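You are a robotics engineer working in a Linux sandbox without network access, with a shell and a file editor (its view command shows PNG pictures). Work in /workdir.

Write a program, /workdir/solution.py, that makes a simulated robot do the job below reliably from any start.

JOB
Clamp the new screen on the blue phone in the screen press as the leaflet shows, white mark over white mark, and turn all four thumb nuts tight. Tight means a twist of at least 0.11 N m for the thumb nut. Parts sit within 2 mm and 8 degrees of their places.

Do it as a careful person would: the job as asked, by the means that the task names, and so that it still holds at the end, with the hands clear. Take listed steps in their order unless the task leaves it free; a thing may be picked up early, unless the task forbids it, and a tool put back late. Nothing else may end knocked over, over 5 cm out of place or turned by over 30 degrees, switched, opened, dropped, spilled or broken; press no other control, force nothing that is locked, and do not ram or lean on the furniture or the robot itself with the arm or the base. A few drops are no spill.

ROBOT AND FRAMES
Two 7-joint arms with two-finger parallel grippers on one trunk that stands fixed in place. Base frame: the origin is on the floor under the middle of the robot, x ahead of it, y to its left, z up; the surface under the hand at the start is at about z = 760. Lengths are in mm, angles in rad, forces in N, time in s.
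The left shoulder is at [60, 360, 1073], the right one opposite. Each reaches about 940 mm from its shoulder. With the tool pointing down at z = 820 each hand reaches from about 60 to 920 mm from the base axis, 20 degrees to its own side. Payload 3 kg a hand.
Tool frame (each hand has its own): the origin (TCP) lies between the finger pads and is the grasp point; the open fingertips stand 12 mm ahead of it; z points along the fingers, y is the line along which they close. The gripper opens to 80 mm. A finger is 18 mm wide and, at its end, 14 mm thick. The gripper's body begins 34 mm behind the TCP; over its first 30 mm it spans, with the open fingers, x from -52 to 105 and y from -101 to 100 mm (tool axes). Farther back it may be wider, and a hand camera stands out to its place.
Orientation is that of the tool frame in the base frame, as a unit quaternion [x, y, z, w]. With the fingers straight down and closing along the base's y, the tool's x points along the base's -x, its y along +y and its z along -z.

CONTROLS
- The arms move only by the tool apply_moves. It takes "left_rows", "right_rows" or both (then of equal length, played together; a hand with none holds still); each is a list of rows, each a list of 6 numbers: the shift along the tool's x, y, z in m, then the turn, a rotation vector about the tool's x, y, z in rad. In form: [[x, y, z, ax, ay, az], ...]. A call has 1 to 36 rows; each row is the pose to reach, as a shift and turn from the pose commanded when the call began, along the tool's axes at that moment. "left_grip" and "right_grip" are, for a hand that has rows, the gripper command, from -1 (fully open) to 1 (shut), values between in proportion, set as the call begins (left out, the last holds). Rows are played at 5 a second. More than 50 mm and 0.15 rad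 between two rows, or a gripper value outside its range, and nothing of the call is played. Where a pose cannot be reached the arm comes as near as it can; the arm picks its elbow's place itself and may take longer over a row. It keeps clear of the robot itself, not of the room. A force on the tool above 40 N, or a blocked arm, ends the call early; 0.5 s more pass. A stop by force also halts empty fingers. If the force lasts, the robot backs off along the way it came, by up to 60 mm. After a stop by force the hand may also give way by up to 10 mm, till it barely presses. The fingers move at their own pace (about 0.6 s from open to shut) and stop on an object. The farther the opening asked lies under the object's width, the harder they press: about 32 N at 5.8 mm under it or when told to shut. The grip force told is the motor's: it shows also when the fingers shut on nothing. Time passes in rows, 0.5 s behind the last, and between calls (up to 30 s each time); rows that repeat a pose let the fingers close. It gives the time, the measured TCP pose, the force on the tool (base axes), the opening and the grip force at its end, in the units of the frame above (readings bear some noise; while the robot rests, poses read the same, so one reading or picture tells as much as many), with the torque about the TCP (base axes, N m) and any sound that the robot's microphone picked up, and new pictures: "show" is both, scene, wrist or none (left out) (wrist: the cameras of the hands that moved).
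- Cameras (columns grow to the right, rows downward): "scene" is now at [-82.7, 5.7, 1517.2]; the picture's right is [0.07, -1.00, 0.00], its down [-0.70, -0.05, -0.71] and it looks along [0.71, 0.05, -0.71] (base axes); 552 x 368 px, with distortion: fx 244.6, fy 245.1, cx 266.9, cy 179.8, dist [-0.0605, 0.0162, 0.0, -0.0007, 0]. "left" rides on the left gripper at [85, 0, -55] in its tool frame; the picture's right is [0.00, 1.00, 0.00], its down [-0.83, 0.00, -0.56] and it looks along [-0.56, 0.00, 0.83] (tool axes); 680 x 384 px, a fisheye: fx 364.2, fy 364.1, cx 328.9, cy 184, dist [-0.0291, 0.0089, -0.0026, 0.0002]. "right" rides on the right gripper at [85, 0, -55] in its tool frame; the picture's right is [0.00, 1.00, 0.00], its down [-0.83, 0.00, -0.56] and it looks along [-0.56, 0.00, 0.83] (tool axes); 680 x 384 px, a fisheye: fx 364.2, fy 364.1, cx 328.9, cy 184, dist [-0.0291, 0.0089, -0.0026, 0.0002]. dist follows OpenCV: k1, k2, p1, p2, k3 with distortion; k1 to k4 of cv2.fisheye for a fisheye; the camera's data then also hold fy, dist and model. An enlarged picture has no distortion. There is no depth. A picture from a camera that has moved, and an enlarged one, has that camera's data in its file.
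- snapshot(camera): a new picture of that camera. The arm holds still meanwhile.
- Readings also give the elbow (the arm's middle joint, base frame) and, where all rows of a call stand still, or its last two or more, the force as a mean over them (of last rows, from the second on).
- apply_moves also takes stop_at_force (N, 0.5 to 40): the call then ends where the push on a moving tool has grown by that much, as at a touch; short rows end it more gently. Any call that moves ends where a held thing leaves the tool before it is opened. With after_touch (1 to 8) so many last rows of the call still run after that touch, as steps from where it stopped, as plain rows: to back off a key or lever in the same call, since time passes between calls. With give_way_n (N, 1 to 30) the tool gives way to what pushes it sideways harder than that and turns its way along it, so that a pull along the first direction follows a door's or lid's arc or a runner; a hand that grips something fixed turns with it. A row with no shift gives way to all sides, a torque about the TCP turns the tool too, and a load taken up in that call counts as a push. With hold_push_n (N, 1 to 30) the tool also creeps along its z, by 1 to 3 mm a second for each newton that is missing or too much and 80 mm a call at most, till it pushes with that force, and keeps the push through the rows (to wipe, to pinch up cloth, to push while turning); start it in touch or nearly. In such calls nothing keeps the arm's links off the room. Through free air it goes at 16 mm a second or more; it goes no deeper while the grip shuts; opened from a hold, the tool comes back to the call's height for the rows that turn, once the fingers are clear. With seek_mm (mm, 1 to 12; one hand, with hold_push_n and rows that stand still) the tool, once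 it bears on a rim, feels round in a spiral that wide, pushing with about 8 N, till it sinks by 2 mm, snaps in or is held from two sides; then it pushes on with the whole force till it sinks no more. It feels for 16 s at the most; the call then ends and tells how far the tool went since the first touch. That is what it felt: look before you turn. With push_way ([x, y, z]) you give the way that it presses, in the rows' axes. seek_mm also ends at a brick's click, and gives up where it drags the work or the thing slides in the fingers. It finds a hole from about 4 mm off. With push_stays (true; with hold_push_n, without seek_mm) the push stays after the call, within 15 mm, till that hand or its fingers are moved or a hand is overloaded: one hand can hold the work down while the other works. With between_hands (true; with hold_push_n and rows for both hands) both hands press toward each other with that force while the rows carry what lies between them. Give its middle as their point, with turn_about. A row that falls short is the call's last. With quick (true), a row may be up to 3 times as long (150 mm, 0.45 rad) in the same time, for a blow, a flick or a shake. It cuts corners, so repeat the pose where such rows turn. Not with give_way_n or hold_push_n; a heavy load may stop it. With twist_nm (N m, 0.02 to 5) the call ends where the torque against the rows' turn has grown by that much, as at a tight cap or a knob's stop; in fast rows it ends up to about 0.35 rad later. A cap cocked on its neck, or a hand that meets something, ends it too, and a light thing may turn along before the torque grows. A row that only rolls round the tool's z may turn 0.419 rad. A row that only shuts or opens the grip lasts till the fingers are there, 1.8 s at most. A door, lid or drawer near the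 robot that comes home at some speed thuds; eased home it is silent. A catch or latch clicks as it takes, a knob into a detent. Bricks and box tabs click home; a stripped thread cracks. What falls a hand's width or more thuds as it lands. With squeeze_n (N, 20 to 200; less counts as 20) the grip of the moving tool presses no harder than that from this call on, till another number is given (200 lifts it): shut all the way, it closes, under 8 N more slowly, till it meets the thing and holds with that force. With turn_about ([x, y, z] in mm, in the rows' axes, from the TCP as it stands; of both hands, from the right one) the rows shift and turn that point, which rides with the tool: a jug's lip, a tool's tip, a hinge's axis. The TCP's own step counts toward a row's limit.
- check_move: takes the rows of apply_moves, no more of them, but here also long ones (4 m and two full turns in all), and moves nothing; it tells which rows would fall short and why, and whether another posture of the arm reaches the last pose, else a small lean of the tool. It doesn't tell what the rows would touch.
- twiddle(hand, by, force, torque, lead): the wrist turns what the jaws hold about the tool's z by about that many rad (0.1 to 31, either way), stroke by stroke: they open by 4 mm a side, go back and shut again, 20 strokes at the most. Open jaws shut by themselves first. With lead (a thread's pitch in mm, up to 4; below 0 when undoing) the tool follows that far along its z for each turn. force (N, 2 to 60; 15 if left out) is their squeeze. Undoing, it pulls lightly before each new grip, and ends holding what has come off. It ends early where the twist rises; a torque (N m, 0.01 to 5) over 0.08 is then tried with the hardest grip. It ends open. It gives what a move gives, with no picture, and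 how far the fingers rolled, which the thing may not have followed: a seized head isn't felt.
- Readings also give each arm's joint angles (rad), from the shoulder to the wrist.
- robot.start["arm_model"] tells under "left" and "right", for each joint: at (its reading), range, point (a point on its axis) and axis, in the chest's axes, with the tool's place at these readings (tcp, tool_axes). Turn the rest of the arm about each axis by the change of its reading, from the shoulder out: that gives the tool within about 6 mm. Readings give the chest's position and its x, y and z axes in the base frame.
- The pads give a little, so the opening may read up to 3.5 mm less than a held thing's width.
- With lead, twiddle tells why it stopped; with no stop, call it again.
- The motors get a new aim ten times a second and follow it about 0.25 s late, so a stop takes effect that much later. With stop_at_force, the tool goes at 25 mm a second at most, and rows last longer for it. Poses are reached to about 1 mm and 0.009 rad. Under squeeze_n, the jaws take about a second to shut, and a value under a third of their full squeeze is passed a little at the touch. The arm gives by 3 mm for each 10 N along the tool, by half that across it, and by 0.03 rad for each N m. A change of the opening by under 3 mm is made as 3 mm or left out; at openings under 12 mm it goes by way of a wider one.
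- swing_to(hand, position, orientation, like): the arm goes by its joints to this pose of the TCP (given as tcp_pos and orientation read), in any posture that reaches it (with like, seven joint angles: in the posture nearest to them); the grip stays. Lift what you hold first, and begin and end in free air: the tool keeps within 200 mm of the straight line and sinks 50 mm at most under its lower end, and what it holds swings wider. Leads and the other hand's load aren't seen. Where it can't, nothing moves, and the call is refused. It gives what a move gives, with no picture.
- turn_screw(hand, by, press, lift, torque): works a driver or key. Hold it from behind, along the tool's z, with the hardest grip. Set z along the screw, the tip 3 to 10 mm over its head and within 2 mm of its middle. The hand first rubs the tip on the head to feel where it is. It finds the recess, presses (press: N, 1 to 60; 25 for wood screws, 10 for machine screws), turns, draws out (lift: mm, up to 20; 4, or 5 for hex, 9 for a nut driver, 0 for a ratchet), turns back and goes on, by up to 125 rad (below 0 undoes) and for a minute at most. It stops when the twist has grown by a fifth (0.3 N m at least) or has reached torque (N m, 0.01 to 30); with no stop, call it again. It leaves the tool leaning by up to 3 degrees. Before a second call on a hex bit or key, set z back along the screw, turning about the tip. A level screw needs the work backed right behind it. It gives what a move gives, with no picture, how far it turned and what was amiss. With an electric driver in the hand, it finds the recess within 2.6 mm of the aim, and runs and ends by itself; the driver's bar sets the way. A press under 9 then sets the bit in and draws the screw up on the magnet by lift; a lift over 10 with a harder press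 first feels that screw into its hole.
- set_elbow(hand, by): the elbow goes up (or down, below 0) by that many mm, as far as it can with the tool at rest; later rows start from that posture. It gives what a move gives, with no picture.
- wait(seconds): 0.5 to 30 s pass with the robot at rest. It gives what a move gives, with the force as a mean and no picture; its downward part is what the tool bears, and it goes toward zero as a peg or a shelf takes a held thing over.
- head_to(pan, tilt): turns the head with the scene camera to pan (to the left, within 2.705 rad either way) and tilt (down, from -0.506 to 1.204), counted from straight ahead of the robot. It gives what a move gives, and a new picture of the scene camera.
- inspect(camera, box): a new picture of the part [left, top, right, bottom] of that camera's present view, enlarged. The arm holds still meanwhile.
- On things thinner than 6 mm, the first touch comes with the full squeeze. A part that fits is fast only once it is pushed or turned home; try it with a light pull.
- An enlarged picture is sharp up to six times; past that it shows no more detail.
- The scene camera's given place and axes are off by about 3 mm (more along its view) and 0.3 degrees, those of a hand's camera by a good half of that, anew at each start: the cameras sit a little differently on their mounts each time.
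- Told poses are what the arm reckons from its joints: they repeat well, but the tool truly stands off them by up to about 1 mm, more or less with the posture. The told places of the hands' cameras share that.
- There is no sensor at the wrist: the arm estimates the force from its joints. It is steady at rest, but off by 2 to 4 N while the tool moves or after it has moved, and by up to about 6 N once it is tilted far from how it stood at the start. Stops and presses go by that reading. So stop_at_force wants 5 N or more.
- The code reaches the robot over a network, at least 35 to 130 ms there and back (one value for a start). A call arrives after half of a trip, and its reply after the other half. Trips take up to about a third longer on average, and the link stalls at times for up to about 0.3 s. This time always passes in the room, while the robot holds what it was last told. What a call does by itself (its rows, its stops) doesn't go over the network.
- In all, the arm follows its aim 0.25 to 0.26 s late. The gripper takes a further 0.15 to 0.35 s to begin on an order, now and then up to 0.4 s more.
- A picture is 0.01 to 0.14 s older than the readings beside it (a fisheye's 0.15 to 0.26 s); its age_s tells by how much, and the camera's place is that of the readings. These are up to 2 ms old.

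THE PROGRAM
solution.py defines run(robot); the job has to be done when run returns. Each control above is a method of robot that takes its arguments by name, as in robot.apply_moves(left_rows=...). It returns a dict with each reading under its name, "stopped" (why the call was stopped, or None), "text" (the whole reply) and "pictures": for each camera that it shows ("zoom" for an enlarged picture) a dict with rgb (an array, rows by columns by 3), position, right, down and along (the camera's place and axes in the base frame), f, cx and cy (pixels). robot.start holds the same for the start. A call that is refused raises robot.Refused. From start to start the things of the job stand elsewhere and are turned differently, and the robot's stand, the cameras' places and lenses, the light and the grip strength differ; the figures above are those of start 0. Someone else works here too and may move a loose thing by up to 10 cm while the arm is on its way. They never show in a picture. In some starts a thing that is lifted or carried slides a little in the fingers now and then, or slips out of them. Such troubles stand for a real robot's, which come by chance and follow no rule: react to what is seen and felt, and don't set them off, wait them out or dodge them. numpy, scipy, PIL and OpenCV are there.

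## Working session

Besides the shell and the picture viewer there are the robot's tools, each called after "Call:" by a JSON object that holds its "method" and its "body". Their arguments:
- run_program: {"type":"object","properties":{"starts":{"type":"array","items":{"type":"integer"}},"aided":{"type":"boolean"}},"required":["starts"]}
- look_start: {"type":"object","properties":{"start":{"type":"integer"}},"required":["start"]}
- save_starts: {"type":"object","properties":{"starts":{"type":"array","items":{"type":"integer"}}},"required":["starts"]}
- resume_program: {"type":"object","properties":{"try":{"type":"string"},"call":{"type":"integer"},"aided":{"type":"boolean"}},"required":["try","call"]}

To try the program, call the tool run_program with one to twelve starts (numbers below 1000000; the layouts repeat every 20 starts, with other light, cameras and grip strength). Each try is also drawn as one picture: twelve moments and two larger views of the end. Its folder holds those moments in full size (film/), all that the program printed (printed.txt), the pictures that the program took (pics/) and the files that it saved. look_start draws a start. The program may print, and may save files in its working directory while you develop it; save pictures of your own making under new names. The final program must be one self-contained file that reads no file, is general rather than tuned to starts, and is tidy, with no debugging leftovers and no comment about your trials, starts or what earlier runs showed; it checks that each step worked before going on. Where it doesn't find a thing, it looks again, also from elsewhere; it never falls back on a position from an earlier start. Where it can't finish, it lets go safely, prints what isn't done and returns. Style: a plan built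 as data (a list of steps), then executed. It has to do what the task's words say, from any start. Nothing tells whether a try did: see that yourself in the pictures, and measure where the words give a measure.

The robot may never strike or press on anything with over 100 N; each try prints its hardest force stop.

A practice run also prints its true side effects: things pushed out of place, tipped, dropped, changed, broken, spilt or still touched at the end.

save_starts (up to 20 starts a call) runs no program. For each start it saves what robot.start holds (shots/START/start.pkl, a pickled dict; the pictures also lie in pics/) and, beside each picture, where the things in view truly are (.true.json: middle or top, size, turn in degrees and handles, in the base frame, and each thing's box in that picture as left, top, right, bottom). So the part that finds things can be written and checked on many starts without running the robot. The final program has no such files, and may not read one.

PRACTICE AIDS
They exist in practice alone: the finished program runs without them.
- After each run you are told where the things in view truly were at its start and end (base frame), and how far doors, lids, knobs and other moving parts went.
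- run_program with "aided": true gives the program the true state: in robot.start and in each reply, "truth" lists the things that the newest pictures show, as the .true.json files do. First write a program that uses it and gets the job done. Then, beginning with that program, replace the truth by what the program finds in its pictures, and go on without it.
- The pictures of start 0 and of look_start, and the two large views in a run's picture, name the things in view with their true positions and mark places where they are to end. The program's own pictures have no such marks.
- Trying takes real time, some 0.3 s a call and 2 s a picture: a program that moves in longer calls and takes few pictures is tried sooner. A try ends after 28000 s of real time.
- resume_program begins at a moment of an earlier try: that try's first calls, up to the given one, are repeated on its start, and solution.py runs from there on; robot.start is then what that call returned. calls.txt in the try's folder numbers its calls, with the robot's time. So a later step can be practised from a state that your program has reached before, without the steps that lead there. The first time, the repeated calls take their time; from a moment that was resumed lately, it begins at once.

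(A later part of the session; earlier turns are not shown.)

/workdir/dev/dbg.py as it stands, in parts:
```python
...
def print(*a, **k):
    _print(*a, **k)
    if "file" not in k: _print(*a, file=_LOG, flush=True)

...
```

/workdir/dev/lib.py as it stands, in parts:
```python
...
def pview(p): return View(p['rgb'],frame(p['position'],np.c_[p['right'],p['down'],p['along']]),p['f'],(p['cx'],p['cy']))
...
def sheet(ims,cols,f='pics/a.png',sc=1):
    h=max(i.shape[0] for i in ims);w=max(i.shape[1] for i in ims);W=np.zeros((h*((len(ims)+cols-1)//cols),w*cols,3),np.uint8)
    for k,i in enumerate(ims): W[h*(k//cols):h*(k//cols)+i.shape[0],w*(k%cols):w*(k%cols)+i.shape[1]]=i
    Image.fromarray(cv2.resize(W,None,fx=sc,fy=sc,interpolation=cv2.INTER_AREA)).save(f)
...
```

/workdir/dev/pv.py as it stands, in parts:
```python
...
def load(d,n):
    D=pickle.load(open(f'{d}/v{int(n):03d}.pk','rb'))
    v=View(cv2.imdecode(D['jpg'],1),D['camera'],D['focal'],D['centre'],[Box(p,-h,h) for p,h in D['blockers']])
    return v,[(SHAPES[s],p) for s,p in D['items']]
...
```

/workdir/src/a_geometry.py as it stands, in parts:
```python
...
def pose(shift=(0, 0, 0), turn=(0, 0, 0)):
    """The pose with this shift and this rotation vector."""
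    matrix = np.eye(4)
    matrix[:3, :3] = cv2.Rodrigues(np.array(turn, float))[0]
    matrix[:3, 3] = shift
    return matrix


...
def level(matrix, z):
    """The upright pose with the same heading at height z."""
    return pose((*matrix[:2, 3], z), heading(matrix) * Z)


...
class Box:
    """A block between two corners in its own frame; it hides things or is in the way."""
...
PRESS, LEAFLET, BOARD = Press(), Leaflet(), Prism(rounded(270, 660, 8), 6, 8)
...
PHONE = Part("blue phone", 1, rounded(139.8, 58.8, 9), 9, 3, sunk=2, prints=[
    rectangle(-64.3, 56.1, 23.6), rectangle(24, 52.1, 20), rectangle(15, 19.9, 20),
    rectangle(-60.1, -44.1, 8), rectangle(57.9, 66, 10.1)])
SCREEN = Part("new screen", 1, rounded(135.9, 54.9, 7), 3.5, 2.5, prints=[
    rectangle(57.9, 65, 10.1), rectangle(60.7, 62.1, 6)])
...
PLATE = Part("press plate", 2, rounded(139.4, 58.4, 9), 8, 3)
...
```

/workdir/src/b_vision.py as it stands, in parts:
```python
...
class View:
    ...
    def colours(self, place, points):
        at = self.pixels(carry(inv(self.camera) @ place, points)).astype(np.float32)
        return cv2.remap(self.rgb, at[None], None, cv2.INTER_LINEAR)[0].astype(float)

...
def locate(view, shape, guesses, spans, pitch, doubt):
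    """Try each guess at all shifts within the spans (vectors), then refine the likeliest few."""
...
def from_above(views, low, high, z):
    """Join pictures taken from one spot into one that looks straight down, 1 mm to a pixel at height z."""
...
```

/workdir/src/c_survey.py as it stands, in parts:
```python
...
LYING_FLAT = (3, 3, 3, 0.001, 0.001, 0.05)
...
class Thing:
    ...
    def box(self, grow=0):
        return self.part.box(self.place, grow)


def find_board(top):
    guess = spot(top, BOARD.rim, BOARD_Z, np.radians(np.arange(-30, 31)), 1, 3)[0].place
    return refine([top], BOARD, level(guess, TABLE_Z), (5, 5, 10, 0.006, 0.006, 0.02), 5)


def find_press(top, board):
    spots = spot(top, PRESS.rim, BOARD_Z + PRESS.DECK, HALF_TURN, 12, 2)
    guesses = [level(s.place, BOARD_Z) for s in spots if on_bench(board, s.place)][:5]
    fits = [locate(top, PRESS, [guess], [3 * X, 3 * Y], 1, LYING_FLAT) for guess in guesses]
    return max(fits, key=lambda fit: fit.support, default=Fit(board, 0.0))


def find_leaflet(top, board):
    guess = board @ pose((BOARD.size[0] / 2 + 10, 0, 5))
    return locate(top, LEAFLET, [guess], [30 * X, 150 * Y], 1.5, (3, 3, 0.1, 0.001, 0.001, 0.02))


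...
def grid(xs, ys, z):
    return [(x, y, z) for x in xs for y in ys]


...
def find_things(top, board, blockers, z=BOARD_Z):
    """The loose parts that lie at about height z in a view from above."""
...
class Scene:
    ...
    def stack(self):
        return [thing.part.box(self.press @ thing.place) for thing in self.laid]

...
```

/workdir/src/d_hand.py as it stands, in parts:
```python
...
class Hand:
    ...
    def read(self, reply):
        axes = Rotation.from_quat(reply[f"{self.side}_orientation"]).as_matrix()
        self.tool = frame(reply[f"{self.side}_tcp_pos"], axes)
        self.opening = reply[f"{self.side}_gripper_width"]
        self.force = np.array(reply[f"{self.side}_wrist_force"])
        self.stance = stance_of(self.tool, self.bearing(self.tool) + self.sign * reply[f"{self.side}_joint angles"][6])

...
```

```bash
cd /workdir && cat src/f_job.py
```

```text
# ---------------------------------------------------------------------------------------- the job

Load = namedtuple("Load", "hand part grip")
TRAVEL_Z = 890
PARK = (380, 440, 1050)
PITCH = 1.0
NUT_SET = PRESS.STUD_TOP - 4
PRESS_STAYS = (1, 1, 0.5, 0.003, 0.003, 0.01)


def raised(stance, z):
    return np.array([*stance[:2], max(stance[2], z), *stance[3:]])


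class Job:
    """The steps of the plan, and what they share."""

    def __init__(self, robot):
        self.robot = robot
        self.hands = {side: Hand(robot, side) for side in ("left", "right")}
        self.out = set(self.hands.values())
        self.scene = self.load = None

    # ------------------------------------------------------------------------------------ moving

    def route(self, hand, goal):
        """The stances that lead to a goal above everything and around the leaflet."""
        if self.scene is None:
            return [goal]
        up, over = raised(hand.aim, TRAVEL_Z), raised(goal, TRAVEL_Z)
        safe_x = self.scene.leaflet[0, 3] - 90
        around = [np.array([min(stance[0], safe_x), *stance[1:]]) for stance in (up, over)]
        routes = [[up, over, goal], [up, *around, over, goal]]
        if self.load is None and norm(goal[:3] - hand.aim[:3]) < 120:
            routes.insert(0, [goal])
        boxes = self.scene.obstacles() + self.scene.supports()

        def clearance(stances):
            return min(room(tool_at(stance), hand.opening, boxes) for stance in between([hand.aim, *stances], 20, 0.2))

        best = max(routes, key=lambda stances: min(clearance(stances), 5))
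        return [stance for stance, last in zip(best, [hand.aim, *best]) if norm(stance - last) > 0] or [goal]

    def travel(self, hand, tool, opening=None):
        self.park(self.out - {hand})
        self.out.add(hand)
        hand.go(*self.route(hand, hand.stance_for(tool)), opening=opening)

    def park(self, hands):
        for hand in sorted(hands, key=lambda hand: hand.side):
            hand.go(*self.route(hand, np.array([PARK[0], hand.sign * PARK[1], PARK[2], 0, 0, 0])))
            self.out.discard(hand)

    def step_back(self, hand, opening=None):
        """Open the fingers, if asked, and draw them straight back."""
        if opening is not None:
            hand.grip(opening)
        hand.go(stance_of(backed(tool_at(hand.aim), STAND_OFF), hand.aim[3]))

    # ------------------------------------------------------------------------------------ looking

    def survey(self):
        """Find the board, the press, the leaflet and the loose parts with the head camera."""
        self.park(self.out)
        lens = self.robot.head_to(pan=0, tilt=0.9)["pictures"]["scene"]
        views = []
        for x, y in product((370, 690), (-360, 30, 420)):
            corners = carry(inv(camera_of(lens)), grid((x - 165, x + 165), (y - 200, y + 200), BOARD_Z))
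            picture = self.robot.inspect(camera="scene", box=zoom_box(lens, corners))["pictures"]["zoom"]
            views.append(View(picture["rgb"], camera_of(picture), picture["f"], (picture["cx"], picture["cy"])))
        bench = (220, -560), (900, 620), BOARD_Z + 4
        seen = find_board(from_above(views, *bench))
        if seen.support < 0.4:
            raise Setback("the board is not to be seen")
        board = self.scene.board if self.scene else level(seen.place, TABLE_Z)
        for view in views:
            view.camera = board @ inv(seen.place) @ view.camera
        top = from_above(views, *bench)
        press = find_press(top, board)
        if self.scene is None:
            if press.support < 0.5:
                raise Setback("the press is not to be seen")
            self.scene = Scene(board, find_leaflet(top, board).place, level(press.place, BOARD_Z))
        elif press.support > 0.5 and norm((press.place - self.scene.press)[:2, 3]) > 5:
            self.scene.press = level(press.place, self.scene.press[2, 3])
        self.scene.renew(find_things(top, board, [LEAFLET.box(self.scene.leaflet), PRESS.box(self.scene.press)]))
        dbg("survey", round(seen.support, 2), round(press.support, 2), [t.part.name[-5:] for t in self.scene.loose])  # DBG

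    def calibrate(self, side):
        """Learn how a hand's camera sits by looking at the press from three sides."""
        hand, scene = self.hands[side], self.scene
        first = not any(other.calibrated for other in self.hands.values())
        tools, views, places = [], [], []
        hand.camera_error = np.zeros(6)
        for turn in (0, 1.57, 3.0):
            above = pose(scene.press[:3, 3] + 140 * Z, -hand.sign * turn * Z) @ pose(-12 * X) @ DOWN
            self.travel(hand, above, opening=0)
            view = hand.look(Box(scene.press, (-62, -94, PRESS.DECK), (62, 94, PRESS.STUD_TOP - 15)))
            guesses = [scene.press @ pose(z * Z, angle * Z) for z in (-8, 0, 8) for angle in (-0.02, 0, 0.02)]
            fit = locate(view, PRESS, guesses, [21 * X, 21 * Y], 1.5, (5, 5, 8, 0.01, 0.01, 0.03))
            if fit.support < 0.55:
                raise Setback(f"the {side} camera does not see the press")
            tools, views, places = tools + [hand.tool], views + [view], places + [fit.place]

        def solve(z):
            terms = np.vstack([np.c_[-tool[:3, :3], X, Y] for tool in tools])
            rough = np.linalg.lstsq(terms, np.concatenate([place[:3, 3] - z * Z for place in places]), rcond=None)[0]
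            press = pose((*rough[3:], z), heading(places[0]) * Z)

            def unpack(x):
                return x[:6] + (*rough[:3], 0, 0, 0), press @ pose((*x[6:8], 0), x[8:])

            def model(x):
                error, place = unpack(x)
                return place, [hand.camera(tool, view.camera[:3, :3], error) for tool, view in zip(tools, views)]

            x, support = align(views, PRESS, model, (3, 3, 3, 0.005, 0.005, 0.005, 3, 3, 0.002, 0.002, 0.02), 1.5)
            if support < 0.55:
                raise Setback(f"the {side} camera's views of the press do not agree")
            dbg("calibrate", side, round(support, 2), unpack(x)[0][:3], unpack(x)[0][3:] * 1000, show(unpack(x)[1]))  # DBG
            return unpack(x)

        error, press = solve(scene.press[2, 3])
        if first:
            error, press = solve(self.touch_deck(hand, press))
            scene.shift(pose((press - scene.press)[:3, 3]))
        scene.press = level(press, press[2, 3])
        hand.camera_error, hand.calibrated = error, True

    def touch_deck(self, hand, press):
        """The height of the press, as the shut fingertips feel it."""
        deck = press[:3, 3] + (PRESS.DECK + TIP) * Z
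        hand.go(np.array([*deck + 40 * Z, -hand.sign * np.pi / 2, 0, 0]))
        if not hand.feel_to(hand.aim - (0, 0, 65, 0, 0, 0), slow=35):
            raise Setback("the fingers do not touch the press")
        hand.go(hand.aim - (0, 0, 2, 0, 0, 0))
        hand.rest()
        higher = hand.stance[2] - deck[2]
        dbg("touch", round(higher, 2), hand.force)  # DBG
        self.step_back(hand)
        return press[2, 3] + (higher if abs(higher) > 1.5 else 0)

    def update_press(self, view):
        """Follow the press, which is loose, in a picture that shows it."""
        view.blockers += self.scene.stack()
        fit = locate(view, PRESS, [self.scene.press], [4 * X, 4 * Y], 1, PRESS_STAYS)
        dbg("  press", round(fit.support, 2), show(fit.place), pic=(view, [(PRESS, fit.place)]))  # DBG
        if fit.support < 0.45:
            raise Setback("the press is not where it was")
        return fit.place

    # ------------------------------------------------------------------------------------ taking

    def choose(self, part, seat):
        """A loose part of this kind, a hand for it, and a grasp."""
        things = [thing for thing in self.scene.loose if thing.part is part]

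        def effort(pair):
            thing, hand = pair
            tool = hand.upright(thing.place)
            return (hand.strain(tool) + norm(hand.from_shoulder(tool)) / 200 + (hand not in self.out) +
                    (0 if seat is None else hand.strain(hand.upright(seat))) +
                    20 * sum(thing.failures.values()) + 10 * thing.failures[hand] - 100 * self.scene.in_press(thing))

        for thing, hand in sorted(product(things, self.hands.values()), key=effort):
            for grasp in grasps(self.scene, hand, thing, seat)[:1]:
                return thing, hand, grasp
        return None

    def measure(self, hand, thing, tool):
        """A first look at a thing, from beside the tool's pose. Its close neighbours are measured too."""
        part, scene = thing.part, self.scene
        above = pose((*thing.place[:2, 3], max(TRAVEL_Z, thing.place[2, 3] + 90)), hand.stance_for(tool)[3] * Z) @ DOWN
        aside = min((above @ pose(y * Y) for y in (-55, 55)),
                    key=lambda at: hand.strain(at) + crowding(scene, at, 80) + at[0, 3] / 1000)
        self.travel(hand, aside, opening=min(80, part.size[1] + 10))
        view = hand.look(thing.box(35), [] if scene.in_press(thing) else [PRESS.box(scene.press)])
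        guesses = postures(part, level(thing.place, thing.place[2, 3]), (-6, 0, 6))
        if part.symmetry == 1:
            guesses += [guess @ pose(turn=np.pi * Z) for guess in guesses]
        fit = locate(view, part, guesses, [14 * X, 14 * Y], 1.3, LYING_ANYHOW)
        dbg("look1", part.name, hand.side, round(fit.support, 2), show(fit.place), pic=(view, [(part, fit.place)]))  # DBG
        if fit.support < 0.65:
            raise Setback(f"the {part.name} is not where it was")
        thing.place = fit.place
        for other in scene.loose:
            if other is not thing and thing.box().distance(other.box().skin(10)).min() < 30:
                fit = locate(view, other.part, postures(other.part, other.place, (0,)), [6 * X, 6 * Y], 1.3, LYING_FLAT)
                other.place = fit.place if fit.support > 0.8 else other.place
        return view

    def reachable_grasp(self, hand, thing, seat):
        for grasp in grasps(self.scene, hand, thing, seat):
            way = self.route(hand, hand.stance_for(backed(grasp.tool, STAND_OFF)))
            if hand.can_follow(way + [hand.stance_for(grasp.tool)]):
                return grasp
        raise Setback(f"the {hand.side} hand finds no way to grasp the {thing.part.name}")

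    def take(self, thing, hand, grasp, seat):
        """Measure a thing in two looks, grasp it and lift it."""
        part, scene = thing.part, self.scene
        thing.failures[hand] += 1
        first_view = self.measure(hand, thing, grasp.tool)
        grasp = self.reachable_grasp(hand, thing, seat)
        self.travel(hand, backed(grasp.tool, STAND_OFF), opening=grasp.opening)
        view = hand.look(thing.box(12))
        fit = refine([first_view, view], part, thing.place, LYING_ANYHOW, 3)
        dbg("look2", round(fit.support, 2), show(fit.place), pic=(view, [(part, fit.place)]))  # DBG
        if fit.support < 0.6:
            raise Setback(f"the {part.name} has moved")
        thing.place = fit.place
        grasp = self.reachable_grasp(hand, thing, seat)
        self.travel(hand, backed(grasp.tool, STAND_OFF - 10), opening=grasp.opening)
        dbg("grasp", hand.stance_for(grasp.tool), grasp.opening, "hold", stance_of(inv(thing.place) @ grasp.tool, 0),  # DBG
            "room", round(room(grasp.tool, grasp.opening, scene.obstacles(thing)), 1))  # DBG
        if hand.feel_to(hand.stance_for(grasp.tool)) > 1.5:
            self.step_back(hand)
            raise Setback(f"the fingers met something on the way to the {part.name}")
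        hand.grip(0)
        if not hand.has(part):
            self.step_back(hand, grasp.opening)
            raise Setback(f"the fingers missed the {part.name}")
        grip = inv(hand.tool) @ thing.place
        self.load = Load(hand, part, pose(-carry(grip, (part.height + part.collar) / 2 * Z)[1] * Y) @ grip)
        scene.loose.remove(thing)
        if thing.place[2, 3] > scene.board[2, 3] + 11 and slope(thing.place) < 0.03 and not scene.in_press(thing):
            scene.risers.append(Box(thing.place, (*5 - part.size[:2] / 2, -8), (*part.size[:2] / 2 - 5, 0)))
        dbg("gripped", hand.opening, hand.force)  # DBG
        self.step_back(hand)

    def fetch(self, part, seat):
        """Get a part into a hand that reaches the seat, by way of the other hand if need be."""
        choice = self.choose(part, seat)
        if choice is None and (choice := self.choose(part, None)):
            self.take(*choice, None)
            self.put_aside(self.hands.values())
            choice = self.choose(part, seat)
        if choice is None:
            raise Setback(f"no {part.name} is in sight and in reach")
        self.take(*choice, seat)

    # ------------------------------------------------------------------------------------ laying

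    def best_pose(self, seat):
        """Of the equal ways to seat the load, the one that suits the arm best."""
        hand, part, grip = self.load

        def effort(place):
            tool = pose(8 * Z) @ place @ inv(grip)
            turn = abs(hand.stance_for(tool)[3] - hand.aim[3])
            return hand.strain(tool) + min(crowding(self.scene, tool, hand.opening + 8), 50) + 0.3 * turn

        return min(alike(part, seat), key=effort)

    def see_load(self):
        """Measure how the load sits in the fingers."""
        hand, part, grip = self.load
        view = hand.look(part.box(hand.tool @ grip, 8))
        place = hand.tool @ grip
        kept = locate(view, part, [place], [5 * hand.tool[:3, 0]], 0.7, (1.5, 1.5, 0.4, 0.03, 0.015, 0.15))
        spans = [12 * hand.tool[:3, 0], 6 * hand.tool[:3, 2]]
        square = hand.tool @ frame(grip[:3, 3], (DOWN @ level(DOWN @ grip, 0))[:3, :3])
        tips = [pose(turn=angle * (inv(base) @ hand.tool)[:3, 1]) for base in (place, square)
                for angle in np.linspace(-0.3, 0.3, 11)]
        slid = locate(view, part, [base @ tip for base, tip in zip([place] * 11 + [square] * 11, tips)], spans, 1, LYING_ANYHOW)
        fit = slid if slid.support > kept.support + 0.08 else kept
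        dbg("  load", round(kept.support, 2), delta(inv(place) @ kept.place), "|", round(slid.support, 2), delta(inv(place) @ slid.place), pic=(view, [(part, fit.place)]))  # DBG
        if fit.support < 0.45 or not hand.has(part):
            raise Setback(f"the {part.name} is not to be seen in the fingers")
        self.load = Load(hand, part, inv(hand.tool) @ fit.place)
        return part.box(fit.place)

    def lowest(self, tool, hand):
        """The tool's pose, raised as far as the fingertips need to stay clear of what lies below."""
        for rise in np.arange(-0.3, 9, 0.4):
            if min(room(pose(rise * Z) @ tool, hand.opening + spare, self.scene.supports()) for spare in (2, 9)) > 0.3:
                break
        return pose(rise * Z) @ tool

    def let_go(self):
        hand, part, grip = self.load
        thing, self.load = Thing(part, hand.tool @ grip), None
        self.scene.loose.append(thing)
        self.step_back(hand, part.size[1] + 8)
        return thing

    def put_aside(self, hands):
        """Leave the load on a free spot of the board."""
        hand, part, grip = self.load
        tool = self.best_pose(free_spot(self.scene, hands, part)) @ inv(grip)
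        self.travel(hand, pose(STAND_OFF * Z) @ tool)
        hand.feel_to(hand.stance_for(self.lowest(tool, hand)), slow=15)
        self.let_go()

    def set_in(self, seat):
        """Bring the load over its seat in the press, line it up by sight, lower it and let go."""
        hand, part, scene = self.load.hand, self.load.part, self.scene
        seat = inv(scene.press) @ self.best_pose(scene.press @ seat)
        guide = PRESS.STUD_TOP + 4 if part in (BAR, WASHER, NUT) else PRESS.PIN_TOP

        def tool_for(press, height):
            place = press @ pose((height - seat[2, 3]) * Z) @ seat
            if not part.symmetry:
                place = place @ pose(turn=heading(inv(place) @ hand.tool @ self.load.grip) * Z) if lined else place
            return place @ inv(self.load.grip)

        lined = False
        self.travel(hand, tool_for(scene.press, PRESS.STUD_TOP + 10))
        if guide + 6 < PRESS.STUD_TOP + 10 and hand.feel_to(hand.stance_for(tool_for(scene.press, guide + 6)), slow=1):
            self.step_back(hand)
            raise Setback(f"the {part.name} met something above the press")
        lined = True
        for _ in range(4):
            load_box = self.see_load()
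            press = self.update_press(hand.look(Box(scene.press, (-56, -88, 16), (56, 88, 60)), [load_box]))
            scene.press = level(press, scene.press[2, 3])
            hover = hand.stance_for(tool_for(press, guide + 6))
            change = hover - hand.aim
            hand.go(hover, step=10)
            dbg("  hover", change[:3], change[3:] * 1000)  # DBG
            if norm(change[:3]) < 3 and norm(change[3:]) < 0.04:
                goal = hand.stance_for(self.lowest(tool_for(press, seat[2, 3] + 1.5 * (part is SCREEN)), hand))
                short = hand.feel_to(goal, slow=12)
                dbg("  down", round(short, 1), (hand.stance - goal)[:3], hand.force)  # DBG
                if part is SCREEN and not short:
                    hand.settle(goal)
                    dbg("  settled", (hand.stance - goal)[:4], hand.force)  # DBG
                if short < 2.5:
                    return self.let_go()
                hand.go(hover)
        self.put_aside([hand])
        raise Setback(f"the {part.name} does not go into its seat")

    def is_seated(self, hand, thing, seat):
        """Look at a thing that was just let go. If it sits well, it counts as laid."""
        part, scene = thing.part, self.scene
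        view = hand.look(part.box(scene.press @ seat, 22))
        near = min(alike(part, scene.press @ seat), key=lambda place: abs(heading(inv(place) @ thing.place)))
        guess = near if part.symmetry else level(thing.place, near[2, 3])
        fit = locate(view, part, [guess], [2 * X, 2 * Y], 0.7, (1.5, 1.5, 1, 0.02, 0.015, 0.1))
        press = scene.press
        if part in (PHONE, SCREEN):
            view.blockers.append(part.box(fit.place))
            press = self.update_press(view)
            view.blockers = view.blockers[:6]
        off = inv(seat) @ inv(press) @ fit.place
        rises = carry(off, part.foot[:, :3])[:, 2] - part.collar
        dbg("check", round(fit.support, 2), delta(off), rises.min().round(2), rises.max().round(2), pic=(view, [(part, fit.place)]))  # DBG
        dbg("      ", truth(self, part.name.split()[-1], near=scene.press))  # DBG
        if fit.support > 0.55 and np.abs(off[:2, 3]).max() < 1.8 and np.abs(rises).max() < 3.2:
            scene.loose.remove(thing)
            scene.laid.append(Thing(part, level(inv(press) @ fit.place, seat[2, 3])))
            return True
        fit = locate(view, part, postures(part, guess, (0, 6, 12)), [10 * X, 10 * Y], 1, LYING_ANYHOW)
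        thing.place = fit.place if fit.support > 0.55 else thing.place
        return False

    def lay(self, part, x, y, z, angle=0.0):
        """Put a part into the press at this place in the press's frame."""
        seat = pose((x, y, z), angle * Z)
        if part is SCREEN:
            seat = level(self.scene.laid[-1].place, z)
        for _ in range(4):
            if self.load is None:
                self.fetch(part, self.scene.press @ seat)
            hand = self.load.hand
            thing = self.set_in(seat)
            if self.is_seated(hand, thing, seat):
                return
            print(f"The {part.name} does not sit well; taking it up again.")
        raise Setback(f"the {part.name} does not sit well")

    # ------------------------------------------------------------------------------------ screwing

    def nut_on(self, stud):
        return min((thing for thing in self.scene.laid if thing.part is NUT),
                   key=lambda thing: norm(thing.place[:2, 3] - stud))

    def see_nut(self, hand, nut):
        """Measure how high a nut stands on its stud. Returns the tool's pose for turning it."""
        scene = self.scene
        view = hand.look(NUT.box(scene.press @ nut.place, 45))
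        guesses = [scene.press @ nut.place @ pose(z * Z, k * np.pi / 18 * Z) for z in (-4, -2, 0, 2) for k in range(3)]
        fit = locate(view, NUT, guesses, [3 * X, 3 * Y], 0.7, (1, 1, 2, 0.02, 0.02, 0.2))
        dbg("nut", round(fit.support, 2), delta(inv(scene.press) @ fit.place), pic=(view, [(NUT, fit.place)]))  # DBG
        if fit.support < 0.6:
            raise Setback("a thumb nut is not to be seen on its stud")
        nut.place = level(nut.place, (inv(scene.press) @ fit.place)[2, 3])
        return pose(fit.place[:3, 3] + (NUT.collar + 3 + TIP) * Z, hand.aim[3] * Z) @ DOWN

    def grasp_nut(self, nut):
        """Bring the open fingers around a nut on its stud."""
        place = self.scene.press @ nut.place
        hand = min(self.hands.values(), key=lambda hand: hand.strain(hand.upright(place)) + (hand not in self.out))
        above = pose(place[:3, 3] + (STAND_OFF + 20) * Z, TURNING_YAW[hand.side] * Z) @ DOWN
        self.travel(hand, above, opening=NUT.size[1] + 9)
        goal = hand.stance_for(self.see_nut(hand, nut))
        hand.go(raised(goal, goal[2] + 20))
        if hand.feel_to(goal) > 1.5:
            self.step_back(hand)
            raise Setback("the fingers met something at a thumb nut")
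        hand.grip(NUT.size[1] + 9, squeeze=200)
        return hand

    def turn(self, hand, angle, torque):
        """Turn the nut between the fingers by an angle. Returns whether the torque was reached first."""
        while angle > 0.1:
            reply = self.robot.twiddle(hand=hand.side, by=min(angle, 31), force=15, torque=torque, lead=PITCH)
            hand.take_over(reply)
            dbg("twiddle", round(angle, 1), torque, reply["fingers rolled"], reply["strokes"], reply["stopped"], hand.stance, reply["clock"])  # DBG
            if reply["stopped"]:
                return "torque" in reply["stopped"]
            angle -= max(float(reply["fingers rolled"]), 1)
        return False

    def run_down(self, stud, z):
        """Turn a nut down its stud till it stands just above the height z."""
        nut = self.nut_on(stud)
        for _ in range(4):
            hand = self.grasp_nut(nut)
            self.turn(hand, 2 * np.pi * max(nut.place[2, 3] - z - 0.5, 0.5) / PITCH, 0.06)
            self.step_back(hand)
            self.see_nut(hand, nut)
            if nut.place[2, 3] < z + 1.5:
                return
        raise Setback("a thumb nut does not run down its stud")

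    def tighten(self, stud, torque):
        """Turn a nut till it takes the torque."""
        nut = self.nut_on(stud)
        hand = self.grasp_nut(nut)
        tight = self.turn(hand, 6 * np.pi, torque)
        self.step_back(hand)
        if not tight:
            raise Setback("a thumb nut does not get tight")

    # ------------------------------------------------------------------------------------ mishaps

    def recover(self):
        """Take stock after a setback."""
        if self.load and not self.load.hand.has(self.load.part):
            self.load = None
        self.survey()

    def finish(self):
        """Put down whatever is held and draw both hands back."""
        if self.load:
            self.put_aside([self.load.hand])
        self.park(self.out)


TURNING_YAW = {"left": -0.8, "right": 0.0}
```

```bash
cd /workdir && cat dev/lib.py dev/s1.py dev/pv.py; ls runs | tr '\n' ' '; ls runs/024_start35 | head -30; ls runs/024_start35/pics | head -20; cat runs/024_start35/log.txt | tail -20
```

```text
import pickle,glob,time,sys
from PIL import Image
exec(''.join(open(f).read() for f in sorted(glob.glob('/workdir/src/*.py'))))
np.set_printoptions(precision=2,suppress=True,linewidth=200)
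def pview(p): return View(p['rgb'],frame(p['position'],np.c_[p['right'],p['down'],p['along']]),p['f'],(p['cx'],p['cy']))
def drawfit(v,items,sc=1,gam=1):
    im=cv2.resize((255*(v.rgb/255.)**gam).astype(np.uint8),None,fx=sc,fy=sc,interpolation=cv2.INTER_CUBIC)
    for shape,place in items:
        pts,at,n=v.outline(shape,place)
        if len(at)==0: continue
        o,s=v.probe(at,n,1.4);ok=(abs(o)<max(1.2,.25*v.scale(place)))&(s>.5)
        for p,k in zip(at,ok): cv2.circle(im,(int(round(((p[0]+.5)*sc-.5)*16)),int(round(((p[1]+.5)*sc-.5)*16))),14,(0,255,0) if k else (255,0,255),-1,cv2.LINE_AA,4)
    return im
def sheet(ims,cols,f='pics/a.png',sc=1):
    h=max(i.shape[0] for i in ims);w=max(i.shape[1] for i in ims);W=np.zeros((h*((len(ims)+cols-1)//cols),w*cols,3),np.uint8)
    for k,i in enumerate(ims): W[h*(k//cols):h*(k//cols)+i.shape[0],w*(k%cols):w*(k%cols)+i.shape[1]]=i
    Image.fromarray(cv2.resize(W,None,fx=sc,fy=sc,interpolation=cv2.INTER_AREA)).save(f)
def show(T): return f'{T[:3,3]} h {np.degrees(heading(T)):.1f} tilt {np.degrees(slope(T)):.1f}'
exec(open('dev/lib.py').read())
for s in range(20,30):
    D=pickle.load(open(f'runs/014_start{s}/D.pk','rb'));t0=time.time()
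    V=[pview(p) for p in D['tiles']];fb=find_board(from_above(V,(220,-560),(900,620),770));board=level(fb.place,760)
    for w in V: w.camera=board@inv(fb.place)@w.camera
    top=from_above(V,(220,-560),(900,620),770);pr=find_press(top,board);lf=find_leaflet(top,board)
    th=find_things(top,board,[LEAFLET.box(lf.place),Box(pr.place,(-56,-88,0),(56,88,16))])
    T=D['truth'];ph=[t for t in T if 'phone' in t['name']][0]['centre'];off=np.array([ph[0]+62,ph[1]-195])-pr.place[:2,3]
    r=[]
    for t in th:
        c=carry(t.place,t.part.height/2*Z)[:2]+off;d,n=min((np.hypot(*(c-q['centre'][:2])),q['name']) for q in T)
        r.append(f"{t.part.name.split()[-1]}{'' if n.split()[-1]==t.part.name.split()[-1] else '!!'+n}:{d:.0f}"+(f"@{np.degrees(heading(t.place)):.0f}" if t.part.symmetry==1 else ''))
    print(s,len(th),np.round([fb.support,pr.support,lf.support],2),off,' '.join(r),round(time.time()-t0,1))
# usage: pv.py rundir n n n ... [cols=4] [sc=.7]
exec(open('/workdir/dev/lib.py').read())
SHAPES={p.name:p for p in(BED_PAD,PHONE,SCREEN,CUSHION,PLATE,BAR,WASHER,NUT)};SHAPES['press']=PRESS
def load(d,n):
    D=pickle.load(open(f'{d}/v{int(n):03d}.pk','rb'))
    v=View(cv2.imdecode(D['jpg'],1),D['camera'],D['focal'],D['centre'],[Box(p,-h,h) for p,h in D['blockers']])
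    return v,[(SHAPES[s],p) for s,p in D['items']]
if __name__=='__main__':
    o=dict(a.split('=') for a in sys.argv[1:] if '=' in a);ims=[];d=None
    for a in sys.argv[1:]:
        if '=' in a: continue
        if not a.isdigit(): d='runs/'+a;continue
        v,it=load(d,a);im=drawfit(v,it,1,float(o.get('gam',.8)));cv2.putText(im,d[5:]+' #'+a,(5,25),0,.8,(255,255,0),2);ims.append(im)
    sheet(ims,int(o.get('cols',4)),sc=float(o.get('sc',.7)))
002_start1 003_start2 004_start2 005_start2 006_start2 007_start2 008_start2 009_start2 010_start2 011_start0 011_start5 011_start6 011_start7 012_start6 013_start6 014_start20 014_start21 014_start22 014_start23 014_start24 014_start25 014_start26 014_start27 014_start28 014_start29 015_start20 015_start22 015_start27 016_start22 017_start22 017_start27 018_start22 019_start22 020_start22 021_start22 022_start22 023_start22 023_start27 024_start30 024_start31 024_start32 024_start33 024_start34 024_start35 024_start36 024_start37 024_start38 024_start39 025_start27 calls.txt
film
film.png
log.txt
pics
printed.txt
replies.txt
solution.py
state00.pk
state01.pk
state02.pk
state03.pk
state04.pk
v001.pk
v002.pk
v003.pk
v004.pk
v005.pk
000_left.json
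000_left.png
000_right.json
000_right.png
000_scene.json
000_scene.png
003_scene.json
003_scene.png
004_zoom.json
004_zoom.png
005_zoom.json
005_zoom.png
006_zoom.json
006_zoom.png
007_zoom.json
007_zoom.png
008_zoom.json
008_zoom.png
009_zoom.json
009_zoom.png
== 2 calibrate the left camera call 23 clock 37.6 
calibrate left 0.88 [ 0.46  0.39 -0.31] [ 0.33 -3.54 -0.47] [616.76 140.92 766.  ] h 0.0 t 0.1 
== 3 lay the bed pad call 33 clock 54.7 
look1 red bed pad left 0.91 [640.62 336.31 773.88] h 90.0 t 0.3 #1
look2 0.85 [640.54 336.46 773.91] h 90.1 t 0.5 #2
grasp [639.54 336.52 785.57  -1.57  -0.    -0.08] 68.6 hold [-0.    1.08 11.65 -3.14 -0.09  0.  ] room 3.5 
gripped 58.3 [-0.9  0.6  2. ] 
  load 0.98 [ 0.28 -0.25 -0.67] [-0.1 -0.4  0.1] | 0.98 [ 0.27 -0.24 -0.7 ] [-0.1 -0.4  0.1] #3
  press 0.87 [616.89 141.73 765.37] h -0.0 t 0.2 #4
  hover [-0.06  0.34  0.07] [-2.08 -2.94  3.23] 
  down 0.0 [ 0.19 -0.12 -0.18] [-0.4  1.2  1.9] 
check 0.93 [-0.44 -0.14  0.42] [-0.  -0.1  0.2] 0.27 0.57 #5
       TRUE pad [617.0, 140.0, 784.0] -90.0 0 [782.0, 787.0] 
== 4 lay the phone call 58 clock 84.2 
Setback: no blue phone is in sight and in reach.
survey 0.81 0.9 ['plate', 'n pad', 'creen', 'creen', 'p bar', 'p bar', 'b nut', 'b nut', 'b nut', 'b nut', 'asher', 'asher', 'asher', 'asher'] 
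Setback: no blue phone is in sight and in reach.
survey 0.81 0.9 ['plate', 'creen', 'n pad', 'creen', 'p bar', 'p bar', 'b nut', 'b nut', 'b nut', 'b nut', 'asher', 'asher', 'asher', 'asher'] 
Setback: no blue phone is in sight and in reach.
Not done: lay the phone, and the 13 steps after it.
```

```bash
cd /workdir && cat runs/024_start35/pics/004_zoom.json | head -c 600; cat > dev/tops.py <<'E'
exec(open('dev/lib.py').read())
import json,os
def tiles(d):
    if os.path.exists(d+'/D.pk'): return [pview(p) for p in pickle.load(open(d+'/D.pk','rb'))['tiles']]
    V=[]
    for f in sorted(glob.glob(d+'/pics/*_zoom.json'))[:6]:
        p=json.load(open(f));p['rgb']=np.array(Image.open(f[:-4]+'png').convert('RGB'));V.append(pview(p))
    return V
def topof(d):
    V=tiles(d);fb=find_board(from_above(V,(220,-560),(900,620),770));board=level(fb.place,760)
    for w in V: w.camera=board@inv(fb.place)@w.camera
    top=from_above(V,(220,-560),(900,620),770);pr=find_press(top,board);lf=find_leaflet(top,board)
    return top,board,pr,lf
RUNS=[f'runs/014_start{s}' for s in range(20,30)]+[f'runs/024_start{s}' for s in range(30,40)]
E
cat > dev/s2.py <<'E'
exec(open('dev/tops.py').read())
ims=[]
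for d in RUNS:
    top,board,pr,lf=topof(d)
    th=find_things(top,board,[LEAFLET.box(lf.place),Box(pr.place,(-56,-88,0),(56,88,16))])
    grey = np.median(top.colours(board, grid(np.linspace(-120, 120, 13), np.linspace(-310, 310, 31), 6)), 0)
    r=[]
    for t in th:
        if t.part in(PHONE,SCREEN,PLATE):
            place=t.place@pose(t.part.height*Z)
            def fitted(part):
                guess = pose(-part.height * Z) @ place
                turns = [half + nudge for half in (0, np.pi) for nudge in (-0.03, 0, 0.03)]
                return locate(top, part, [guess @ pose(turn=turn * Z) for turn in turns], [4 * X, 4 * Y], 1, LYING_FLAT)
            mid=top.colours(place, grid(np.linspace(-55, 55, 23), (-15,-7, 0,7, 15), 0))/grey
            r.append(f"{t.part.name[-5:]} {fitted(PHONE).support:.2f} {fitted(SCREEN).support:.2f} {fitted(PLATE).support:.2f} {np.median(mid,0)} sd {mid.mean(1).std():.2f}")
            g=np.stack(np.meshgrid(np.arange(-40,40,.8),np.arange(-80,80,.8),[0]),-1).reshape(-1,3)
            ims.append((t.part.name,top.colours(place,g).reshape(200,100,3).astype(np.uint8)))
    print(d[-2:],len(th),' | '.join(sorted(r)))
    ims[-3:]=sorted(ims[-3:],key=lambda a:a[0])
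sheet([i for _,i in ims],15)
E
python3 dev/s2.py
```

```text
{"position": [-88.4, -0.0, 1508.1], "right": [-0.0007, -1.0, 0.0], "down": [-0.7829, 0.0006, -0.6221], "along": [0.6221, -0.0004, -0.7829], "f": 970.9, "cx": -158.3, "cy": 51.6, "age_s": 0.09}20 15 creen 0.43 0.68 0.52 [1.34 1.3  1.29] sd 0.18 | phone 1.00 0.78 1.00 [1.64 1.55 1.46] sd 0.24 | plate 0.36 0.49 0.91 [1.62 1.58 1.56] sd 0.02
21 15 creen 0.48 0.83 0.76 [0.86 0.85 0.85] sd 0.09 | phone 0.90 0.84 0.97 [1.71 1.68 1.65] sd 0.07 | plate 0.40 0.50 0.96 [1.71 1.69 1.66] sd 0.00
22 15 creen 0.34 0.83 0.54 [0.98 0.96 0.94] sd 0.07 | phone 0.95 0.83 0.97 [2.07 2.07 2.06] sd 0.24 | plate 0.34 0.51 0.86 [1.67 1.64 1.6 ] sd 0.13
23 15 creen 0.43 0.66 0.62 [1.67 1.61 1.57] sd 0.29 | phone 0.98 0.79 0.96 [1.94 1.79 1.61] sd 0.31 | plate 0.36 0.49 0.90 [1.88 1.84 1.79] sd 0.05
24 15 creen 0.49 0.76 0.55 [1.15 1.12 1.11] sd 0.08 | phone 0.90 0.76 0.99 [1.92 1.84 1.67] sd 0.22 | plate 0.39 0.49 0.97 [1.74 1.72 1.68] sd 0.06
25 15 creen 0.43 0.83 0.52 [0.92 0.91 0.91] sd 0.07 | phone 0.99 0.77 0.97 [2.   1.93 1.94] sd 0.14 | plate 0.35 0.49 0.84 [1.88 1.85 1.85] sd 0.06
26 15 creen 0.42 0.85 0.67 [0.93 0.92 0.97] sd 0.06 | phone 0.99 0.79 0.99 [2.02 1.81 1.8 ] sd 0.33 | plate 0.36 0.50 0.88 [1.57 1.54 1.57] sd 0.03
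27 15 creen 0.39 0.84 0.58 [0.91 0.88 0.9 ] sd 0.06 | phone 0.97 0.77 0.98 [1.97 1.93 1.93] sd 0.22 | plate 0.35 0.42 0.85 [2.07 2.08 2.12] sd 0.01
28 15 creen 0.48 0.84 0.77 [1.04 1.02 1.01] sd 0.07 | phone 0.92 0.81 0.96 [2.32 2.28 2.2 ] sd 0.22 | plate 0.41 0.66 0.87 [1.44 1.42 1.37] sd 0.02
29 15 creen 0.39 0.87 0.64 [0.65 0.64 0.66] sd 0.07 | phone 0.99 0.74 0.99 [2.1  1.99 1.98] sd 0.47 | plate 0.40 0.46 0.99 [2.01 1.95 1.94] sd 0.16
30 15 creen 0.41 0.86 0.68 [0.78 0.75 0.77] sd 0.04 | phone 0.99 0.76 0.97 [2.23 2.11 2.1 ] sd 0.37 | plate 0.38 0.40 0.94 [1.61 1.55 1.53] sd 0.04
31 15 creen 0.54 0.82 0.61 [1.21 1.16 1.16] sd 0.07 | phone 0.98 0.77 0.99 [2.   1.85 1.84] sd 0.11 | plate 0.35 0.50 0.82 [1.74 1.66 1.65] sd 0.05
32 15 creen 0.47 0.88 0.81 [0.96 0.94 0.95] sd 0.12 | phone 0.85 0.83 0.95 [1.9  1.84 1.77] sd 0.16 | plate 0.41 0.40 0.99 [1.54 1.49 1.45] sd 0.06
33 14 creen 0.40 0.83 0.70 [0.91 0.87 0.89] sd 0.10 | phone 0.98 0.73 1.00 [2.39 2.24 2.27] sd 0.27 | plate 0.40 0.42 0.96 [1.56 1.51 1.53] sd 0.07
34 15 creen 0.54 0.79 0.62 [1.28 1.25 1.25] sd 0.12 | phone 0.94 0.80 0.98 [1.63 1.59 1.54] sd 0.20 | plate 0.40 0.50 0.94 [1.6  1.58 1.56] sd 0.03
35 15 creen 0.47 0.82 0.76 [1.02 1.   1.  ] sd 0.06 | creen 0.75 0.71 0.98 [1.9  1.8  1.74] sd 0.03 | plate 0.43 0.62 0.95 [1.38 1.35 1.33] sd 0.03
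36 15 creen 0.50 0.79 0.59 [1.2  1.18 1.18] sd 0.11 | phone 0.92 0.77 0.99 [1.69 1.78 1.66] sd 0.15 | plate 0.36 0.49 0.86 [1.69 1.72 1.67] sd 0.03
37 15 creen 0.46 0.78 0.56 [1.11 1.09 1.12] sd 0.08 | phone 0.98 0.75 0.99 [1.78 1.79 1.88] sd 0.13 | plate 0.34 0.51 0.82 [1.68 1.66 1.69] sd 0.06
38 15 creen 0.41 0.85 0.54 [0.83 0.84 0.86] sd 0.14 | phone 0.89 0.81 0.99 [1.57 1.66 1.71] sd 0.07 | plate 0.39 0.49 0.85 [1.57 1.66 1.71] sd 0.03
39 15 creen 0.40 0.76 0.52 [1.14 1.1  1.12] sd 0.09 | phone 0.95 0.81 0.96 [1.64 1.63 1.57] sd 0.19 | plate 0.40 0.49 0.95 [1.56 1.55 1.57] sd 0.02
```

View /workdir/pics/a.png

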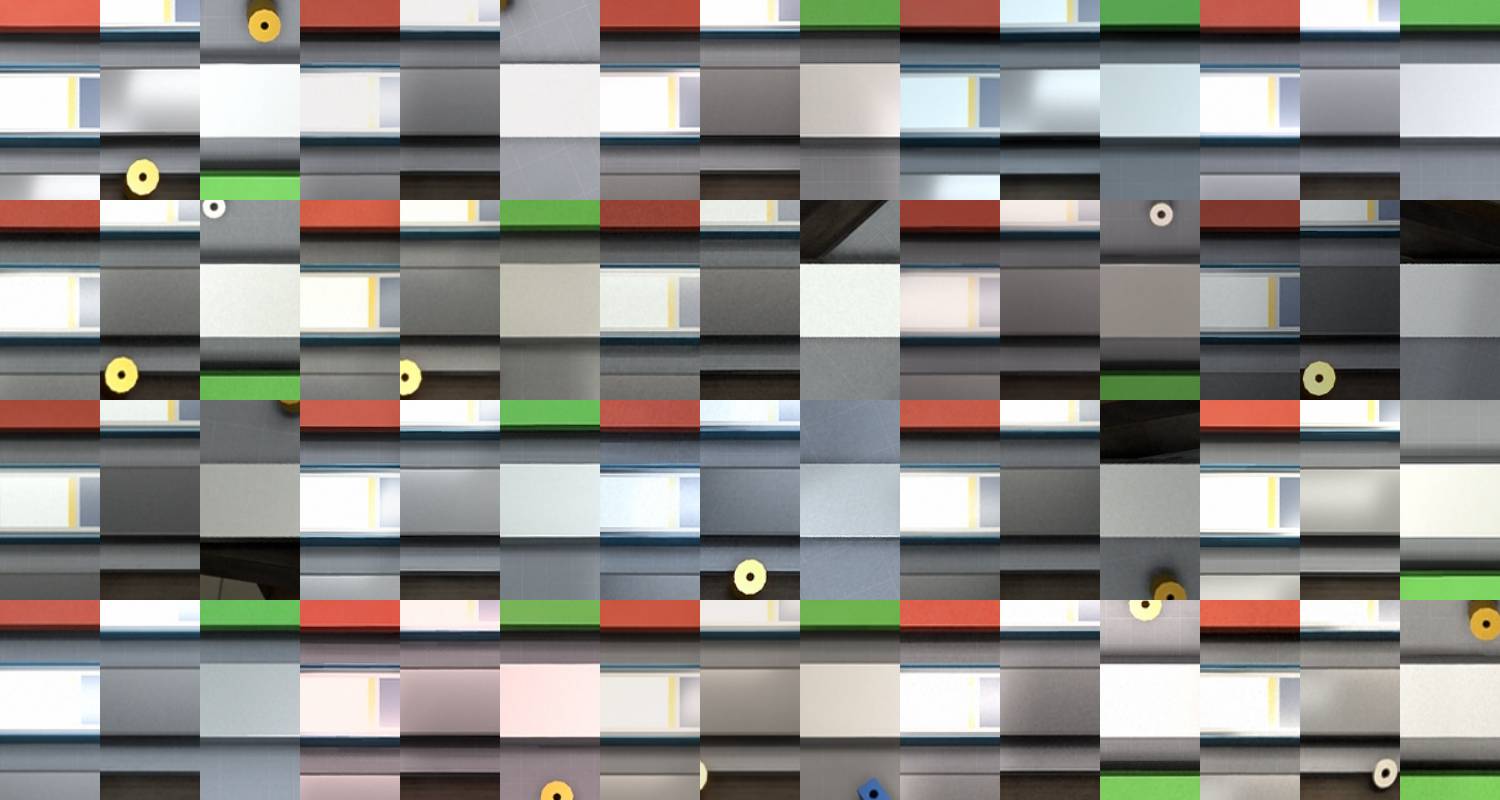

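```bash
cd /workdir && sed -n 19,27p runs/024_start36/replies.txt | cut -c1-330; echo; for s in 30 31 33 34 36 38 39; do grep -A14 "== 5" runs/024_start$s/log.txt | grep -A1 -m1 "^check" | tr '\n' ' ' | cut -c1-200; echo; done; cat runs/024_start37/printed.txt | tail -8; grep -n "left the tool" runs/024_start37/replies.txt | head -2 | cut -c1-400
```

```text
19 apply_moves {'right_rows': (11, array([-12.48,  -0.16,  72.03,   0.  ,  -0.  ,   1.43]))} 30.1 [667.   90.  834.3] [ 0.1 -1.4 -0.4] 0.0 [ 0.36  1.    0.42  1.22 -0.42  1.01 -0.74] 
20 apply_moves {'right_rows': (24, array([ 0.,  0., 65.,  0.,  0.,  0.])), 'stop_at_force': 6} 33.2 [666.9  90.3 794.2] [ 1.  -0.4  0. ] 9.2 [ 0.37  1.07  0.41  1.19 -0.43  0.96 -0.74] stops so far: 1, the hardest at 40 N | stopped in row 13 (right hand): the force on the tool passed its limit at 40 N (the readings are from afte
21 apply_moves {'right_rows': (1, array([0., 0., 2., 0., 0., 0.]))} 34.0 [667.3  90.3 794. ] [ 0.3 -1.1  3.6] 0.3 [ 0.37  1.07  0.41  1.19 -0.43  0.96 -0.74] stops so far: 1, the hardest at 40 N
22 wait {'seconds': 0.5} 35.1 stops so far: 1, the hardest at 40 N
23 apply_moves {'right_rows': (2, array([  0.,   0., -50.,  -0.,  -0.,   0.]))} 36.1 [666.8  90.3 842. ] [ 0.  -1.6  0. ] 0.0 [ 0.36  0.98  0.42  1.22 -0.41  1.02 -0.75] stops so far: 1, the hardest at 40 N
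24 apply_moves {'right_rows': (18, array([ 529.89,  287.58, -207.6 ,   -0.  ,    0.  ,    1.57]))} 40.7 [ 379.3 -440.  1049.2] [ 1.4 -0.2 -0.4] 0.0 [-0.35 -0.68  0.1   2.76  0.07  1.06 -0.3 ] stops so far: 1, the hardest at 40 N
25 apply_moves {'left_rows': (12, array([-275.02, -349.59,  144.  ,    0.  ,    0.  ,   -0.  ])), 'left_grip': 1.0} 43.7 [655.1  90.1 906.3] [-1.9 -0.3  2. ] 0.0 [ 0.29  0.51  0.15  1.79 -0.1   0.85  0.49] stops so far: 1, the hardest at 40 N
26 wait {'seconds': 0.5} 44.8 stops so far: 1, the hardest at 40 N
27 inspect {'camera': 'left', 'box': [116, 47, 541, 269]} None 

check 0.88 [ 0.04 -0.55  0.74] [-1.1 -0.4 -0.3] -0.17 1.65 #17        TRUE phone [517.0, -60.0, 792.0] -90.0 0 [787.0, 796.0]; screen [518.0, -60.0, 797.0] -90.0 1 [795.0, 800.0]; press [517.0, -60.0,

check 0.68 [1.55 0.14 1.7 ] [ 0.2 -1.3 -0.3] 0.09 3.32 #17        TRUE phone [617.0, -10.0, 792.0] -90.0 0 [787.0, 796.0]; screen [617.0, -10.0, 797.0] -90.0 1 [794.0, 800.0]; press [617.0, -10.0, 801

check 0.84 [ 0.58 -0.12  2.25] [ 0.2 -0.8  0. ] 1.18 3.32 #19        TRUE phone [567.0, -60.0, 792.0] -90.0 0 [787.0, 796.0]; screen [567.0, -60.0, 797.0] -90.0 0 [796.0, 799.0]; press [567.0, -60.0, 

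check 0.7 [-0.16  0.97  0.78] [ 1.  -0.6  0.1] -0.37 1.92 #19 

check 0.84 [ 0.75 -0.22  1.85] [-0.4 -1.   0.1] 0.55 3.16 #17        TRUE phone [667.0, 90.0, 792.0] -90.0 0 [787.0, 796.0]; screen [667.0, 90.0, 798.0] -90.0 1 [795.0, 800.0]; press [667.0, 90.0, 801

check 0.92 [0.37 0.28 0.66] [ 0.9 -0.6  0.1] -0.4 1.72 #17        TRUE phone [617.0, 90.0, 792.0] -90.0 0 [787.0, 796.0]; screen [617.0, 91.0, 797.0] -90.0 1 [794.0, 800.0]; press [617.0, 90.0, 801.0]

check 0.71 [0.13 0.39 1.  ] [-0.2 -0.2 -0.1] 0.75 1.25 #17        TRUE phone [667.0, 40.0, 792.0] -90.0 0 [787.0, 796.0]; screen [667.0, 40.0, 797.0] -90.0 0 [796.0, 799.0]; press [667.0, 40.0, 801.0]

Setback: the left arm was stopped: stopped in row 10 (left hand): the held thing left the tool; the commanded pose is now the measured one.
Setback: no new screen is in sight and in reach.
Setback: no new screen is in sight and in reach.
Not done: lay the screen, mark over mark, and the 12 steps after it.
101:101 apply_moves {'left_rows': (10, array([-196.28,  145.94,  -25.38,   -0.01,   -0.  ,   -0.  ]))} 130.1 [616.9 -10.1 859.3] [-1.1  2.4 -1.4] 49.8 [ 0.17  0.69  0.47  1.72 -0.4   0.84 -0.74] stopped in row 10 (left hand): the held thing left the tool; the commanded pose is now the measured one
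```

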